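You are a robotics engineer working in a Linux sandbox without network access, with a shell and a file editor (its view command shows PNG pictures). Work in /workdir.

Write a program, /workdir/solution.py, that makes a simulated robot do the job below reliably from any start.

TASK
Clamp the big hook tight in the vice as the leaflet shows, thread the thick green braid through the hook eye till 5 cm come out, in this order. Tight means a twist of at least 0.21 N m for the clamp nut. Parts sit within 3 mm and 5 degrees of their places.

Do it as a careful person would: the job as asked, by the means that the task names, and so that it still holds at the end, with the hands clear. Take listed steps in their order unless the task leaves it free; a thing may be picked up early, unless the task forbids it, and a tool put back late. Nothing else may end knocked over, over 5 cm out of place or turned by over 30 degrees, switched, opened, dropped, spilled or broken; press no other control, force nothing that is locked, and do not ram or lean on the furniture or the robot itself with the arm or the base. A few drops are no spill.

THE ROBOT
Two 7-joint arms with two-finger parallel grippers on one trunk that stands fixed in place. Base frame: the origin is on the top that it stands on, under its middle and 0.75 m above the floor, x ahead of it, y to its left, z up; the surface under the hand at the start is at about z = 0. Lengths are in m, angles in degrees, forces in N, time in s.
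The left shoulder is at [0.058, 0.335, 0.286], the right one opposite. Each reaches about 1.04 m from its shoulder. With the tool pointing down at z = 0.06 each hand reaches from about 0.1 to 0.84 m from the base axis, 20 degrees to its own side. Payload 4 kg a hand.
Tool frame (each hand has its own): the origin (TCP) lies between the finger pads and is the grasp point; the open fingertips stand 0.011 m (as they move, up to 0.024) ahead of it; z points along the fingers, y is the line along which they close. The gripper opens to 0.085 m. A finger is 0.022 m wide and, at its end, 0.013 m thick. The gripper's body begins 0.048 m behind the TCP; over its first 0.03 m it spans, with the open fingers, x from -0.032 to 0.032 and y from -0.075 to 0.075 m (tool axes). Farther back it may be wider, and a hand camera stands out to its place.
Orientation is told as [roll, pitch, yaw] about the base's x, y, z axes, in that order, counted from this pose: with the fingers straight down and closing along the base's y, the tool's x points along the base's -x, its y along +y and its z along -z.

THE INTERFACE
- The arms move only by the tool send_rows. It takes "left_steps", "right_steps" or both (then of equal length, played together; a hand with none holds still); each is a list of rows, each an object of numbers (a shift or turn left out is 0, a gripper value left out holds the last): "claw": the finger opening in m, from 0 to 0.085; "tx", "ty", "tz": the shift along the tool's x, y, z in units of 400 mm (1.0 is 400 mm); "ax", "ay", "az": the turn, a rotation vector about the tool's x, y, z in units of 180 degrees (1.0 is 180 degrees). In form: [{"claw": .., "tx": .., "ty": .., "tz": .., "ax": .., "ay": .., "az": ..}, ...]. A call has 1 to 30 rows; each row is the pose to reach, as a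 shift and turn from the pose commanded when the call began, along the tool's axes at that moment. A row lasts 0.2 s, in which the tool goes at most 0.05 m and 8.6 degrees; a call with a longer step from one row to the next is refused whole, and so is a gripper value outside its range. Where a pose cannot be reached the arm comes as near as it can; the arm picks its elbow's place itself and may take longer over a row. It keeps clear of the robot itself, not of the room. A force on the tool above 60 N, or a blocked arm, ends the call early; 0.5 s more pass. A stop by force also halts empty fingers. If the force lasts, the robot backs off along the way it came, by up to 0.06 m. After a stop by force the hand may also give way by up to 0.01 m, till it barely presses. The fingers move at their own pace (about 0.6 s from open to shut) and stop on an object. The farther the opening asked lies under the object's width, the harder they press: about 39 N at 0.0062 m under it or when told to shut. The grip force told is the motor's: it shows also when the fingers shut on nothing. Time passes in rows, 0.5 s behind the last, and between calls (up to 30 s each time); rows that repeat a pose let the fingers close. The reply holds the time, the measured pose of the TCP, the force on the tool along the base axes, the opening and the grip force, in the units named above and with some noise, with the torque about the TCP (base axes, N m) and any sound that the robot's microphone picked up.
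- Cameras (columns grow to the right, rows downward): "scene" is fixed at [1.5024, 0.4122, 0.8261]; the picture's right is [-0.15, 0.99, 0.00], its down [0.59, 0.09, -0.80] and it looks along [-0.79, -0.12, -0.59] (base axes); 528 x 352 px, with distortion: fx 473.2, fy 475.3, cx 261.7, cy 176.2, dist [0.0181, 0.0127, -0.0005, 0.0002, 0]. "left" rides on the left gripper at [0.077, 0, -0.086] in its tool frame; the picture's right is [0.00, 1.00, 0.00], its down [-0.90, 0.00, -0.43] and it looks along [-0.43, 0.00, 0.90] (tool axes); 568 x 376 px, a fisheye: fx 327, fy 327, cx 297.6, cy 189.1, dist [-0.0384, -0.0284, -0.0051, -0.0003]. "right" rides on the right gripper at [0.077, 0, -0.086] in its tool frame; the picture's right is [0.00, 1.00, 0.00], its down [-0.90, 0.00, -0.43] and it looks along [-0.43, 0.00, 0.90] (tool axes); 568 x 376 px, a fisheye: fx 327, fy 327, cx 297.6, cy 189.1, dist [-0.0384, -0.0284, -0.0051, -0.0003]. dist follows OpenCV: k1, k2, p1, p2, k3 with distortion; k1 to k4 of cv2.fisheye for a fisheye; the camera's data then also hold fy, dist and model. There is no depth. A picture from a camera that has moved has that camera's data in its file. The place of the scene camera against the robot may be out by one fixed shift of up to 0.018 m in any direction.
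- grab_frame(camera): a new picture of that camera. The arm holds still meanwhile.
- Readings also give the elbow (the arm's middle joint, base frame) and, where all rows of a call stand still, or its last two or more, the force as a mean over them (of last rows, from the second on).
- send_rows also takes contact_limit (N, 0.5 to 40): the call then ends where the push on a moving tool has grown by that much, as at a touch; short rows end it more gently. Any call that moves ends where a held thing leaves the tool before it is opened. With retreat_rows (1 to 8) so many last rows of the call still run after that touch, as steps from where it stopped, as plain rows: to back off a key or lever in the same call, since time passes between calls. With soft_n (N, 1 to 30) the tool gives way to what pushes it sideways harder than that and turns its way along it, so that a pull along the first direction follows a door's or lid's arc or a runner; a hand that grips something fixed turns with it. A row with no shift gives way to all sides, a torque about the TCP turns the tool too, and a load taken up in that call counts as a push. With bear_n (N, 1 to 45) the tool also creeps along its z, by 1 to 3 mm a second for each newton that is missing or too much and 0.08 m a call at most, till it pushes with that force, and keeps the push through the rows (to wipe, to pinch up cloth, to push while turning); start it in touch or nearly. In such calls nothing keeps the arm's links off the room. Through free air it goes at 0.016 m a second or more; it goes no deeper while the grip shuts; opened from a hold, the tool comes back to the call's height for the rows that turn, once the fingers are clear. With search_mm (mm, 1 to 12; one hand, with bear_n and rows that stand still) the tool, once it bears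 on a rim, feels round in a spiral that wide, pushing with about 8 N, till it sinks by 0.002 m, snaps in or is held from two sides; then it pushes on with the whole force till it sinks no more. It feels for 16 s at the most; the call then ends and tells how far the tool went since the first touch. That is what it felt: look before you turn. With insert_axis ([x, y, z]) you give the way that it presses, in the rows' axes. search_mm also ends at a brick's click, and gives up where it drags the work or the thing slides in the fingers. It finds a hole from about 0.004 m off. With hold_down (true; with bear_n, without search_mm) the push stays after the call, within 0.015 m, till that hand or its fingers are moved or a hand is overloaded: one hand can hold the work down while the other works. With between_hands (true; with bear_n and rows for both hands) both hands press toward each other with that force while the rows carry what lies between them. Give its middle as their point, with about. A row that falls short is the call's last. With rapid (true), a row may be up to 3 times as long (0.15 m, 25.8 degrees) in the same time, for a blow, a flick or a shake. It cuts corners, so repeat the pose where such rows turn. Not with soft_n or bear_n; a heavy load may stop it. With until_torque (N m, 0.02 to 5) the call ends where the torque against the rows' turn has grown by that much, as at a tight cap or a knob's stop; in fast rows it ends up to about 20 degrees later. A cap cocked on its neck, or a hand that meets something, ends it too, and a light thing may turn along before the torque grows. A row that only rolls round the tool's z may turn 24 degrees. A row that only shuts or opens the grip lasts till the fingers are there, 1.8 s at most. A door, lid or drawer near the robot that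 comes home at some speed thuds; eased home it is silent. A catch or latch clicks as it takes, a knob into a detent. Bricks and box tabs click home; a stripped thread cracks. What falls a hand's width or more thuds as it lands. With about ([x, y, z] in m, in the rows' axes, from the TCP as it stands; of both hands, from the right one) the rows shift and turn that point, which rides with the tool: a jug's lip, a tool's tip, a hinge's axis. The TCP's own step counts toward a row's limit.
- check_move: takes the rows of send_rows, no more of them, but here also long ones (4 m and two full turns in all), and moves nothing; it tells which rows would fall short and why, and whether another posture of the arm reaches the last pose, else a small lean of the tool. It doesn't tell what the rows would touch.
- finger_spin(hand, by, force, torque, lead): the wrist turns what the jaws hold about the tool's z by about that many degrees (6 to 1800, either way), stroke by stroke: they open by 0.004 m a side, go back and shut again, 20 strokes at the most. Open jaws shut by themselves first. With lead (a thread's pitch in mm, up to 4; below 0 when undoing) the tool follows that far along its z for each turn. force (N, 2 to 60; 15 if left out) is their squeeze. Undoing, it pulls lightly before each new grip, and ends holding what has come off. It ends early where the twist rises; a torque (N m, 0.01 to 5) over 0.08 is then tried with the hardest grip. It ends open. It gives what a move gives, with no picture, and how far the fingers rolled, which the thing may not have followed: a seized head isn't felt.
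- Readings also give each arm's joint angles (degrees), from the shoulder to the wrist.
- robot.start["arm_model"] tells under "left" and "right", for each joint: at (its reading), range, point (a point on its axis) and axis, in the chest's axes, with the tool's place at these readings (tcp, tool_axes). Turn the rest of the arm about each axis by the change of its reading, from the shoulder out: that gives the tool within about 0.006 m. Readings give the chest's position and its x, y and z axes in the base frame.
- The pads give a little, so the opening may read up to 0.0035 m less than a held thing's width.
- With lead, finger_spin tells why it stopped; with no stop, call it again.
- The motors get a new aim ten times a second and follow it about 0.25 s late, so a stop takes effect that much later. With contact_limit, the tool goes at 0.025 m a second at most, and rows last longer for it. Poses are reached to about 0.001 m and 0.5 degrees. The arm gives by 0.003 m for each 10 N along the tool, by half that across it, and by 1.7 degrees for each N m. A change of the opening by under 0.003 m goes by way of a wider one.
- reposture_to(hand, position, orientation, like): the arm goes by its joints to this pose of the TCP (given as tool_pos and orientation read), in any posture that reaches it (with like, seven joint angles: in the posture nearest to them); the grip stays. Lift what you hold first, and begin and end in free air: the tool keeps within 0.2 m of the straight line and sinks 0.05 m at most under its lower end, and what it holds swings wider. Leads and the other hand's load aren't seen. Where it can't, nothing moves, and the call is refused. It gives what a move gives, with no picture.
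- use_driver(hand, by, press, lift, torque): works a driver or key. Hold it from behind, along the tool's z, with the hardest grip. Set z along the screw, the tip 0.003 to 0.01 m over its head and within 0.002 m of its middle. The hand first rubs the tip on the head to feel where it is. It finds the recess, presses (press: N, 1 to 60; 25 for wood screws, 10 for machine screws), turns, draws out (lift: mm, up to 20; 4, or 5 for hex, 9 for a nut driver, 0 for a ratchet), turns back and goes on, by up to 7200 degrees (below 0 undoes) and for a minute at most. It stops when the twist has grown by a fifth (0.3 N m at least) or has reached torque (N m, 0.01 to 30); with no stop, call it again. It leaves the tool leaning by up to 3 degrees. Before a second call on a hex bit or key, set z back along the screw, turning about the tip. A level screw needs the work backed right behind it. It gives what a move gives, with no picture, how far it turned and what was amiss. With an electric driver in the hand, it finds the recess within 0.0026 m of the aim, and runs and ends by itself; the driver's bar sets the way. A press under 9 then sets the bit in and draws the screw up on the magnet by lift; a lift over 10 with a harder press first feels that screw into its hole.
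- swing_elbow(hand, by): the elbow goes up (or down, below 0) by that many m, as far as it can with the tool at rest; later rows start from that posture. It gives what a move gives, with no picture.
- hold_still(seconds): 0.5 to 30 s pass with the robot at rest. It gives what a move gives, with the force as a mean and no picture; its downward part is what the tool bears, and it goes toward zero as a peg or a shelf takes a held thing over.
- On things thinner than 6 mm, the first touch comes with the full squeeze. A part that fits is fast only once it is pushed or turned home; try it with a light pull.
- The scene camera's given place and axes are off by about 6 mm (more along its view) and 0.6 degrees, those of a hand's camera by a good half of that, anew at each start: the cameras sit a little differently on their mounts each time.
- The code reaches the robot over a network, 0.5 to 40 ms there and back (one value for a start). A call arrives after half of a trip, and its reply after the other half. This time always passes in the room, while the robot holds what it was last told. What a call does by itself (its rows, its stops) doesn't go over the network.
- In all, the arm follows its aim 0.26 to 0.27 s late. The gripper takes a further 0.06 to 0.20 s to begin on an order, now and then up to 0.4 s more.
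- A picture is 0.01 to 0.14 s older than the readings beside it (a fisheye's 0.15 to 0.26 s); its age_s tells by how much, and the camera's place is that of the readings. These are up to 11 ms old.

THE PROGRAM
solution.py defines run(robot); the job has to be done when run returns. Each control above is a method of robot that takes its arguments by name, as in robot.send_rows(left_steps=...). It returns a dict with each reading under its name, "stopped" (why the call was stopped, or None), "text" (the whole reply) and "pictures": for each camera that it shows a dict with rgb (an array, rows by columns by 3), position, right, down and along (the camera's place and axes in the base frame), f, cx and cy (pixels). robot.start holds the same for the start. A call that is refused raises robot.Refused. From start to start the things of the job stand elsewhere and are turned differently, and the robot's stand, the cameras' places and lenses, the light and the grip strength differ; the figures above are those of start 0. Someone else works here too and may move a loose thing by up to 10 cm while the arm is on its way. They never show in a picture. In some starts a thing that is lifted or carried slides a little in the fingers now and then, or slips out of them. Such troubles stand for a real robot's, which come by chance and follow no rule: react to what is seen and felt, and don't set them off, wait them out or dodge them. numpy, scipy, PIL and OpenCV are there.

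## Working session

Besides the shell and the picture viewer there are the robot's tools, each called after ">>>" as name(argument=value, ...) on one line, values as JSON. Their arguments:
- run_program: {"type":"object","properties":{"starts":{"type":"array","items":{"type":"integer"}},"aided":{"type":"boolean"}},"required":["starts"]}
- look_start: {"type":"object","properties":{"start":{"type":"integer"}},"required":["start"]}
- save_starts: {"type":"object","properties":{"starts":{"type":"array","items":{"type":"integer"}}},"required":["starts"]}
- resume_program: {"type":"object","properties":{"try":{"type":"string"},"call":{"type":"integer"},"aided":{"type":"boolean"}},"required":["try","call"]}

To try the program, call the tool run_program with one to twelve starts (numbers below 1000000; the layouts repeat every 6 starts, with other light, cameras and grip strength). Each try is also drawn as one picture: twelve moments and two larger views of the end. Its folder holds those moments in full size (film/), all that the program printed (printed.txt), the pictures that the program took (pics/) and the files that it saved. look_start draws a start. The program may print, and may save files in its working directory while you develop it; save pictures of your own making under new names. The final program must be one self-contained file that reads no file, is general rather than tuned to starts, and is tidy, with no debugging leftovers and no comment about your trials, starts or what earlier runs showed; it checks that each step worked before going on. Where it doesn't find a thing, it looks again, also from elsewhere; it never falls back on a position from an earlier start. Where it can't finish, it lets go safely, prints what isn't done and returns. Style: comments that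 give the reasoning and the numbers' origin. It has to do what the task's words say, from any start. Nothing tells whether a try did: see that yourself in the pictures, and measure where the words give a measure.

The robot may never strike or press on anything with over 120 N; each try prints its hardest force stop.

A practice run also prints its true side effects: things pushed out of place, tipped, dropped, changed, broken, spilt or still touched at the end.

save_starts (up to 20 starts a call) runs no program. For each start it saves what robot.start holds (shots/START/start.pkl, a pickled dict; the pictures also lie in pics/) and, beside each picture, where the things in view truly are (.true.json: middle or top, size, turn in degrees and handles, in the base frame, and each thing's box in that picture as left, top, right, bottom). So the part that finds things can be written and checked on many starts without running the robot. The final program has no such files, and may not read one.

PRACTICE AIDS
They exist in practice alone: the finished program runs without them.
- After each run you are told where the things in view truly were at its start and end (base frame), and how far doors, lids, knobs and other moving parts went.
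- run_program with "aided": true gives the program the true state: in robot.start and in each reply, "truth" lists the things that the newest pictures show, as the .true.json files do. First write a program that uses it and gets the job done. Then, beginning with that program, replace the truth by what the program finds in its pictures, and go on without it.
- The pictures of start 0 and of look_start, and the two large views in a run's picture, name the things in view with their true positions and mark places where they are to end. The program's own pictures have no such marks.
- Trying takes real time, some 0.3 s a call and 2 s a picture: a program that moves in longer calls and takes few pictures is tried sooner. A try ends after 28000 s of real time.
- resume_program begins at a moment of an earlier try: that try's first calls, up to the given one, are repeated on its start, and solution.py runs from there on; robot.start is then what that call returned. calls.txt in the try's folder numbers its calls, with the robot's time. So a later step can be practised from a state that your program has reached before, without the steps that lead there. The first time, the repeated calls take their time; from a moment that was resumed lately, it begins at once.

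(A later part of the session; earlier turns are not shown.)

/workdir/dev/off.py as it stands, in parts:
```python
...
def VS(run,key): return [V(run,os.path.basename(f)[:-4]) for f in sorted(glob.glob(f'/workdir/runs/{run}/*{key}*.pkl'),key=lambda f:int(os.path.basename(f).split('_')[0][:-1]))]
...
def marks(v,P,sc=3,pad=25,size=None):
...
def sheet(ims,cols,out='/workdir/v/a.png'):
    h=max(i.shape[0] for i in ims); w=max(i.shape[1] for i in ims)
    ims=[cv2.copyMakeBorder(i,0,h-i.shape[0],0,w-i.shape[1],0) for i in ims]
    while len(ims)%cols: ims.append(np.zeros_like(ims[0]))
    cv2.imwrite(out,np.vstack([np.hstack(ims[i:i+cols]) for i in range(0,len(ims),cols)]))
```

>>> run_program(starts=[132,133,134,135,136,137], aided=true)

```text
start 132: the program ran to its end; ended at 182 s after 126 calls; force stops 0; side effects: none; picture: runs/049_start132/film.png
truly, at the start (base frame, m): big hook middle [0.658, 0.279, 0.023], turned 40.0 degrees; clamp disc middle [0.746, 0.354, 0.015], turned 40.0 degrees; clamp nut middle [0.8, 0.399, 0.019], turned 40.0 degrees; thick green braid middle [0.634, 0.391, 0.012]; hook eye top [0.705, 0.294, 0.023], turned 40.0 degrees; kitchen scale middle [0.417, 0.445, 0.009], turned 45.0 degrees; kitchen scale tare button middle [0.517, 0.423, 0.019], slid to -0.0 (shut 0.0, open 0.002); vice leaflet middle [0.24, 0.184, 0.133], turned 45.0 degrees; tying vice middle [0.495, 0.177, 0.053], turned 45.0 degrees; rubber stamp middle [0.431, 0.629, 0.039], turned 135.0 degrees; lid middle [0.279, 0.633, 0.059], turned 45.0 degrees; rig tub middle [0.279, 0.633, 0.03], turned 45.0 degrees; batch card middle [0.601, 0.566, 0.0], turned 49.0 degrees; batch card middle [0.527, 0.647, 0.0], turned 45.0 degrees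; vice parts board middle [0.68, 0.37, 0.011], turned 40.0 degrees; hook box lid middle [0.124, 0.51, 0.029], turned to -0.0 degrees (shut 0.0, open 160.0)
truly, at the end (base frame, m): big hook middle [0.492, 0.174, 0.078], turned 44.0 degrees; clamp disc middle [0.471, 0.151, 0.086], turned 122.0 degrees; clamp nut middle [0.8, 0.399, 0.019], turned 40.0 degrees; thick green braid middle [0.634, 0.391, 0.012]; hook eye top [0.538, 0.191, 0.078], turned 44.0 degrees; kitchen scale tare button middle [0.517, 0.423, 0.019], slid to -0.0 (shut 0.0, open 0.002); vice parts board middle [0.68, 0.37, 0.011], turned 40.0 degrees; batch card middle [0.601, 0.566, 0.0], turned 49.0 degrees; kitchen scale middle [0.417, 0.445, 0.009], turned 45.0 degrees; tying vice middle [0.495, 0.177, 0.053], turned 45.0 degrees; rubber stamp middle [0.431, 0.629, 0.039], turned 135.0 degrees; batch card middle [0.527, 0.647, 0.0], turned 45.0 degrees
truly, parts that move: kitchen scale tare button slides from 0 (shut) to 2 (open) mm: -0 at the start, -0 to -0 on the way, -0 at the end; hook box lid turns from 0 (shut) to 160 (open) degrees: -0 at the start, -0 to -0 on the way, -0 at the end
big hook | ([223, -42, 23], 0) MOUNTED
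clamp disc | ([338, -52, 15], 0) drop [ 99.   1. 142.] The clamp disc slipped out of the fingers.
| ([99, 1, 20], 0) MOUNTED

start 133: the program ran to its end; ended at 172 s after 119 calls; force stops 0; side effects: none; picture: runs/049_start133/film.png
truly, at the start (base frame, m): big hook middle [0.67, 0.288, 0.023], turned 44.0 degrees; clamp disc middle [0.752, 0.368, 0.015], turned 44.0 degrees; clamp nut middle [0.803, 0.417, 0.019], turned 44.0 degrees; thick green braid middle [0.637, 0.397, 0.012]; hook eye top [0.715, 0.305, 0.023], turned 44.0 degrees; kitchen scale middle [0.417, 0.445, 0.009], turned 45.0 degrees; kitchen scale tare button middle [0.517, 0.423, 0.019], slid to -0.0 (shut 0.0, open 0.002); vice leaflet middle [0.227, 0.182, 0.133], turned 38.0 degrees; rubber stamp middle [0.431, 0.629, 0.039], turned 135.0 degrees; tying vice middle [0.495, 0.177, 0.053], turned 45.0 degrees; lid middle [0.279, 0.633, 0.059], turned 45.0 degrees; rig tub middle [0.279, 0.633, 0.03], turned 45.0 degrees; batch card middle [0.601, 0.566, 0.0], turned 49.0 degrees; batch card middle [0.527, 0.647, 0.0], turned 45.0 degrees; vice parts board middle [0.685, 0.38, 0.011], turned 44.0 degrees; ink pad middle [0.453, 0.742, 0.008], turned 45.0 degrees
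truly, at the end (base frame, m): big hook middle [0.493, 0.174, 0.078], turned 44.0 degrees; clamp disc middle [0.471, 0.152, 0.086], turned 103.0 degrees; clamp nut middle [0.802, 0.417, 0.019], turned 44.0 degrees; thick green braid middle [0.637, 0.397, 0.012]; hook eye top [0.539, 0.192, 0.078], turned 44.0 degrees; kitchen scale tare button middle [0.517, 0.423, 0.019], slid to -0.0 (shut 0.0, open 0.002); vice parts board middle [0.685, 0.38, 0.011], turned 44.0 degrees; batch card middle [0.601, 0.566, 0.0], turned 49.0 degrees; kitchen scale middle [0.417, 0.445, 0.009], turned 45.0 degrees; tying vice middle [0.495, 0.177, 0.053], turned 45.0 degrees; batch card middle [0.527, 0.647, 0.0], turned 45.0 degrees
truly, parts that move: kitchen scale tare button slides from 0 (shut) to 2 (open) mm: -0 at the start, -0 to -0 on the way, -0 at the end; hook box lid turns from 0 (shut) to 160 (open) degrees: -0 at the start, -0 to -0 on the way, -0 at the end
big hook | ([238, -45, 23], 0) MOUNTED
clamp disc | ([352, -46, 15], 0)The clamp disc slipped out of the fingers.
| ([352, -46, 15], 0) MOUNTED

start 134: the program ran to its end; ended at 177 s after 122 calls; force stops 0; side effects: none; picture: runs/049_start134/film.png
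truly, at the start (base frame, m): big hook middle [0.674, 0.281, 0.023], turned 45.0 degrees; clamp disc middle [0.755, 0.362, 0.015], turned 45.0 degrees; clamp nut middle [0.805, 0.412, 0.019], turned 45.0 degrees; thick green braid middle [0.64, 0.39, 0.012]; hook eye top [0.719, 0.299, 0.023], turned 45.0 degrees; vice leaflet middle [0.241, 0.162, 0.133], turned 46.0 degrees; kitchen scale middle [0.417, 0.445, 0.009], turned 45.0 degrees; rubber stamp middle [0.431, 0.629, 0.039], turned 135.0 degrees; lid middle [0.279, 0.633, 0.059], turned 45.0 degrees; kitchen scale tare button middle [0.517, 0.423, 0.019], slid to -0.0 (shut 0.0, open 0.002); tying vice middle [0.495, 0.177, 0.053], turned 45.0 degrees; batch card middle [0.527, 0.647, 0.0], turned 45.0 degrees; batch card middle [0.601, 0.566, 0.0], turned 49.0 degrees; ink pad middle [0.453, 0.742, 0.008], turned 45.0 degrees; hook box lid middle [0.124, 0.51, 0.029], turned to -0.0 degrees (shut 0.0, open 160.0); ink pad lid middle [0.401, 0.794, 0.016], turned to 180.0 degrees (shut 0.0, open 180.0)
truly, at the end (base frame, m): big hook middle [0.506, 0.206, 0.022], turned 171.0 degrees; clamp disc middle [0.522, 0.214, 0.02], turned -80.0 degrees; clamp nut middle [0.805, 0.412, 0.019], turned 45.0 degrees; thick green braid middle [0.64, 0.39, 0.012]; hook eye top [0.464, 0.23, 0.028], turned 171.0 degrees; kitchen scale tare button middle [0.517, 0.423, 0.019], slid to -0.0 (shut 0.0, open 0.002); vice parts board middle [0.688, 0.373, 0.011], turned 45.0 degrees; batch card middle [0.601, 0.566, 0.0], turned 49.0 degrees; kitchen scale middle [0.417, 0.445, 0.009], turned 45.0 degrees; tying vice middle [0.495, 0.177, 0.053], turned 45.0 degrees; rubber stamp middle [0.431, 0.629, 0.039], turned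 135.0 degrees; batch card middle [0.527, 0.647, 0.0], turned 45.0 degrees
truly, parts that move: kitchen scale tare button slides from 0 (shut) to 2 (open) mm: -0 at the start, -0 to -0 on the way, -0 at the end; hook box lid turns from 0 (shut) to 160 (open) degrees: -0 at the start, -0 to -0 on the way, -0 at the end; ink pad lid turns from 0 (shut) to 180 (open) degrees: 180 at the start, 180 to 180 on the way, 180 at the end
big hook | ([236, -52, 23], 0) MOUNTED
clamp disc | ([350, -52, 15], 0) drop [ 60.   0. 143.] The clamp disc slipped out of the fingers.
| ([81, 7, 20], 180) FAILED the clamp disc is not to be found

start 135: the program ran to its end; ended at 189 s after 128 calls; force stops 0; side effects: none; picture: runs/049_start135/film.png
truly, at the start (base frame, m): big hook middle [0.659, 0.254, 0.023], turned 44.0 degrees; clamp disc middle [0.742, 0.334, 0.015], turned 44.0 degrees; clamp nut middle [0.792, 0.383, 0.019], turned 44.0 degrees; thick green braid middle [0.627, 0.364, 0.012]; hook eye top [0.704, 0.272, 0.023], turned 44.0 degrees; rubber stamp middle [0.431, 0.629, 0.039], turned 135.0 degrees; lid middle [0.279, 0.633, 0.059], turned 45.0 degrees; kitchen scale middle [0.417, 0.445, 0.009], turned 45.0 degrees; kitchen scale tare button middle [0.517, 0.423, 0.019], slid to -0.0 (shut 0.0, open 0.002); batch card middle [0.527, 0.647, 0.0], turned 45.0 degrees; vice leaflet middle [0.222, 0.18, 0.133], turned 40.0 degrees; batch card middle [0.601, 0.566, 0.0], turned 49.0 degrees; ink pad middle [0.453, 0.742, 0.008], turned 45.0 degrees; tying vice middle [0.495, 0.177, 0.053], turned 45.0 degrees; ink pad lid middle [0.401, 0.794, 0.016], turned to 180.0 degrees (shut 0.0, open 180.0); hook box lid middle [0.124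, 0.51, 0.029], turned to -0.0 degrees (shut 0.0, open 160.0)
truly, at the end (base frame, m): big hook middle [0.554, 0.171, 0.012], turned -159.0 degrees; clamp disc middle [0.47, 0.153, 0.086], turned -26.0 degrees; clamp nut middle [0.792, 0.383, 0.019], turned 44.0 degrees; thick green braid middle [0.627, 0.364, 0.012]; hook eye top [0.507, 0.171, 0.022], turned -159.0 degrees; kitchen scale tare button middle [0.517, 0.423, 0.019], slid to -0.0 (shut 0.0, open 0.002); vice parts board middle [0.675, 0.346, 0.011], turned 44.0 degrees; batch card middle [0.601, 0.566, 0.0], turned 49.0 degrees; kitchen scale middle [0.417, 0.445, 0.009], turned 45.0 degrees; tying vice middle [0.495, 0.177, 0.053], turned 45.0 degrees; rubber stamp middle [0.431, 0.629, 0.039], turned 135.0 degrees; batch card middle [0.527, 0.647, 0.0], turned 45.0 degrees
truly, parts that move: kitchen scale tare button slides from 0 (shut) to 2 (open) mm: -0 at the start, -0 to -0 on the way, -0 at the end; ink pad lid turns from 0 (shut) to 180 (open) degrees: 180 at the start, 180 to 180 on the way, 180 at the end; hook box lid turns from 0 (shut) to 160 (open) degrees: -0 at the start, -0 to -0 on the way, -0 at the end
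big hook | ([205, -62, 23], 0) MOUNTED
clamp disc | ([321, -65, 15], 0) drop [ 44.  -0. 143.] The clamp disc slipped out of the fingers.
| ([100, 17, 20], 180) MOUNTED

start 136: the program ran to its end; ended at 176 s after 123 calls; force stops 0; side effects: none; picture: runs/049_start136/film.png
truly, at the start (base frame, m): big hook middle [0.657, 0.269, 0.023], turned 41.0 degrees; clamp disc middle [0.745, 0.344, 0.015], turned 41.0 degrees; clamp nut middle [0.798, 0.39, 0.019], turned 41.0 degrees; thick green braid middle [0.632, 0.38, 0.012]; hook eye top [0.704, 0.284, 0.023], turned 41.0 degrees; kitchen scale middle [0.417, 0.445, 0.009], turned 45.0 degrees; kitchen scale tare button middle [0.517, 0.423, 0.019], slid to -0.0 (shut 0.0, open 0.002); lid middle [0.279, 0.633, 0.059], turned 45.0 degrees; rubber stamp middle [0.431, 0.629, 0.039], turned 135.0 degrees; rig tub middle [0.279, 0.633, 0.03], turned 45.0 degrees; vice leaflet middle [0.246, 0.169, 0.133], turned 48.0 degrees; batch card middle [0.527, 0.647, 0.0], turned 45.0 degrees; batch card middle [0.601, 0.566, 0.0], turned 49.0 degrees; tying vice middle [0.495, 0.177, 0.053], turned 45.0 degrees; hook box lid middle [0.124, 0.51, 0.029], turned to -0.0 degrees (shut 0.0, open 160.0); ink pad middle [0.453, 0.742, 0.008], turned 45.0 degrees
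truly, at the end (base frame, m): big hook middle [0.493, 0.175, 0.078], turned 46.0 degrees; clamp disc middle [0.485, 0.189, 0.083], turned 23.0 degrees; clamp nut middle [0.798, 0.39, 0.019], turned 41.0 degrees; thick green braid middle [0.632, 0.38, 0.012]; hook eye top [0.538, 0.194, 0.075], turned 46.0 degrees; kitchen scale tare button middle [0.517, 0.423, 0.019], slid to -0.0 (shut 0.0, open 0.002); vice parts board middle [0.678, 0.36, 0.011], turned 41.0 degrees; batch card middle [0.601, 0.566, 0.0], turned 49.0 degrees; kitchen scale middle [0.417, 0.445, 0.009], turned 45.0 degrees; tying vice middle [0.495, 0.177, 0.053], turned 45.0 degrees; rubber stamp middle [0.431, 0.629, 0.039], turned 135.0 degrees; batch card middle [0.527, 0.647, 0.0], turned 45.0 degrees
truly, parts that move: kitchen scale tare button slides from 0 (shut) to 2 (open) mm: -0 at the start, -0 to -0 on the way, -0 at the end; hook box lid turns from 0 (shut) to 160 (open) degrees: -0 at the start, -0 to -0 on the way, -0 at the end
big hook | ([215, -49, 23], 0) MOUNTED
clamp disc | ([330, -58, 15], 0) drop [ 28.  -0. 144.] The clamp disc slipped out of the fingers.
| ([36, 16, 83], 13) FAILED the hand cannot get at the clamp disc

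start 137: the program ran to its end; ended at 180 s after 124 calls; force stops 0; side effects: none; picture: runs/049_start137/film.png
truly, at the start (base frame, m): big hook middle [0.677, 0.264, 0.023], turned 43.0 degrees; clamp disc middle [0.761, 0.344, 0.015], turned 43.0 degrees; clamp nut middle [0.812, 0.392, 0.019], turned 43.0 degrees; thick green braid middle [0.646, 0.374, 0.012]; hook eye top [0.723, 0.281, 0.023], turned 43.0 degrees; rubber stamp middle [0.431, 0.629, 0.039], turned 135.0 degrees; kitchen scale tare button middle [0.517, 0.423, 0.019], slid to -0.0 (shut 0.0, open 0.002); kitchen scale middle [0.417, 0.445, 0.009], turned 45.0 degrees; batch card middle [0.601, 0.566, 0.0], turned 49.0 degrees; batch card middle [0.527, 0.647, 0.0], turned 45.0 degrees; lid middle [0.279, 0.633, 0.059], turned 45.0 degrees; vice leaflet middle [0.23, 0.176, 0.133], turned 48.0 degrees; ink pad middle [0.453, 0.742, 0.008], turned 45.0 degrees; rig tub middle [0.279, 0.633, 0.03], turned 45.0 degrees; tying vice middle [0.495, 0.177, 0.053], turned 45.0 degrees; ink pad lid middle [0.401, 0.794, 0.016], turned to 180.0 degrees (shut 0.0, open 180.0)
truly, at the end (base frame, m): big hook middle [0.493, 0.174, 0.078], turned 45.0 degrees; clamp disc middle [0.481, 0.166, 0.098], turned 36.0 degrees; clamp nut middle [0.811, 0.392, 0.019], turned 43.0 degrees; thick green braid middle [0.646, 0.374, 0.012]; hook eye top [0.538, 0.192, 0.078], turned 45.0 degrees; kitchen scale tare button middle [0.517, 0.423, 0.019], slid to -0.0 (shut 0.0, open 0.002); vice parts board middle [0.693, 0.356, 0.011], turned 43.0 degrees; batch card middle [0.601, 0.566, 0.0], turned 49.0 degrees; kitchen scale middle [0.417, 0.445, 0.009], turned 45.0 degrees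; tying vice middle [0.495, 0.177, 0.053], turned 45.0 degrees; rubber stamp middle [0.431, 0.629, 0.039], turned 135.0 degrees; batch card middle [0.527, 0.647, 0.0], turned 45.0 degrees
truly, parts that move: kitchen scale tare button slides from 0 (shut) to 2 (open) mm: -0 at the start, -0 to -0 on the way, -0 at the end; ink pad lid turns from 0 (shut) to 180 (open) degrees: 180 at the start, 180 to 180 on the way, 180 at the end
big hook | ([226, -67, 23], 0) MOUNTED
clamp disc | ([342, -69, 15], 0) drop [ 12.   3. 145.] The clamp disc slipped out of the fingers.
| ([18, 2, 98], 51) FAILED the hand cannot get at the clamp disc
```

```bash
cd /workdir && for k in 136 137 134 135; do echo == $k; sed -n '/INJECT/,$p' runs/049_start$k/log.txt | grep -E "^STEP|FIT" | grep -v follow_vice | cut -c1-170 | head -14; done; cat > dev/t66.py <<'E'
exec(open('/workdir/dev/off.py').read())
ims=[]
for k in (136,137,134,135):
    I=VS('049_start%d'%k,'inspect')[3:6]
    ims+=[marks(v,v.vice(np.array([[-0.03,-0.03,0.1],[0.12,0.05,0.0],[0.12,-0.06,0],[-0.03,0.03,0.1]])),pad=30,size=400) for v in I[::2]]
sheet(ims,4)
E
python dev/t66.py
```

```text
== 136
STEP INJECT [ 28.04  -0.23 143.7 ]
STEP carry RAISED Slipped('injected')
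STEP put RAISED Slipped('injected')
STEP let_go  -> None #67
 FIT fit_seated clamp disc share 0.09 at [-0.24  1.14 83.92] moved [-0.97  0.63  3.92] tilt 0.0 yaw -0.0 err [-15.56 -36.33   6.92] true tilt 13
 FIT fit_seated clamp disc share 0.09 at [ 0.28  0.44 85.06] moved [-0.11  0.51  5.06] tilt 0.0 yaw -0.0 err [-14.7  -36.46   8.06] true tilt 13
STEP inspect clamp disc -> None #85
 FIT fit_lying clamp disc share 0.39 at [-49.88 162.65  10.4 ] moved [-0.36 -0.84  1.4 ] tilt 9.1 yaw -0.9 err [-164.86   42.79  -66.6 ] true tilt 13
STEP search clamp disc -> Pose[320.14 231.79  10.4 ] yaw -0.9 #122
STEP pick RAISED Trouble('the hand cannot get at the clamp disc')
STEP mount RAISED Trouble('the hand cannot get at the clamp disc')
STEP rest_right  -> None #122
STEP clear_hands  -> None #123
== 137
STEP INJECT [ 12.4    2.86 144.7 ]
STEP carry RAISED Slipped('injected')
STEP put RAISED Slipped('injected')
STEP let_go  -> None #68
 FIT fit_seated clamp disc share 0.11 at [-0.85 -1.02 60.28] moved [  0.12  -1.32 -19.72] tilt 0.0 yaw -0.1 err [-10.74 -15.4  -31.72] true tilt 51
 FIT fit_seated clamp disc share 0.12 at [ 1.32  1.   70.55] moved [ 0.23  1.64 -9.45] tilt 0.0 yaw -0.1 err [-10.63 -12.44 -21.45] true tilt 51
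STEP inspect clamp disc -> None #86
 FIT fit_lying clamp disc share 0.18 at [ 9.5  76.52  4.86] moved [-2.51  1.6  -4.14] tilt 0.0 yaw 0.0 err [-58.15  46.82 -87.14] true tilt 51
 FIT fit_lying clamp disc share 0.41 at [-54.81 181.21  10.98] moved [-1.31  1.24  1.98] tilt 9.5 yaw 0.7 err [-177.6    75.56  -81.02] true tilt 51
STEP search clamp disc -> Pose[303.4  241.56  10.98] yaw 0.7 #123
STEP pick RAISED Trouble('the hand cannot get at the clamp disc')
STEP mount RAISED Trouble('the hand cannot get at the clamp disc')
STEP rest_right  -> None #123
STEP clear_hands  -> None #124
== 134
STEP INJECT [ 59.65   0.04 143.1 ]
STEP carry RAISED Slipped('injected')
STEP put RAISED Slipped('injected')
STEP let_go  -> None #66
 FIT fit_seated clamp disc share 0.10 at [-0.16 -0.26 85.44] moved [ 0.07 -0.3   5.44] tilt 0.0 yaw -0.2 err [-51.99 -62.59  71.44] true tilt 180
 FIT fit_seated clamp disc share 0.06 at [-0.66  0.49 94.63] moved [-0.81 -0.12 14.63] tilt 0.0 yaw -0.2 err [-52.87 -62.41  80.63] true tilt 180
STEP inspect clamp disc -> None #84
 FIT fit_lying clamp disc share 0.29 at [-61.36 153.08  12.36] moved [ 1.45 -3.73  3.36] tilt 0.0 yaw 0.0 err [-203.52    2.97   -1.64] true tilt 180
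STEP search RAISED Trouble('the clamp disc is not to be found')
STEP mount RAISED Trouble('the clamp disc is not to be found')
STEP rest_right  -> None #121
STEP clear_hands  -> None #122
== 135
STEP INJECT [ 43.95  -0.28 142.8 ]
STEP carry RAISED Slipped('injected')
STEP put RAISED Slipped('injected')
STEP let_go  -> None #66
 FIT fit_seated clamp disc share 0.12 at [-2.38  0.53 88.71] moved [-2.06 -1.31  8.71] tilt 0.0 yaw 0.2 err [-60.9  -84.32  74.71] true tilt 180
 FIT fit_seated clamp disc share 0.09 at [-0.49  0.75 83.84] moved [-0.88  0.18  3.84] tilt 0.0 yaw 0.2 err [-59.73 -82.83  69.84] true tilt 180
STEP inspect clamp disc -> None #84
 FIT fit_lying clamp disc share 0.84 at [99.52 16.43 12.16] moved [2.29 1.75 3.16] tilt 0.0 yaw 0.0 err [-0.43 -0.77 -1.84] true tilt 180
STEP search clamp disc -> Pose[528.57 234.23  12.16] yaw 0.0 #97
 FIT fit_lying clamp disc share 0.75 at [99.92 16.13 14.65] moved [0.5  0.07 2.48] tilt 0.0 yaw 0.0 err [ 0.07 -0.71  0.65] true tilt 180
STEP lower_onto  -> True #108
STEP pick clamp disc -> Pose[-0.29 -0.   25.53] yaw -0.0 #109
STEP carry  -> None #110
 FIT fit_held clamp disc share 0.75 at [ -0.82   0.12 116.64] moved [-1.17  0.19 -0.99] tilt 1.9 yaw 0.1 err [-0.51  0.5  -0.36] true tilt 179
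```

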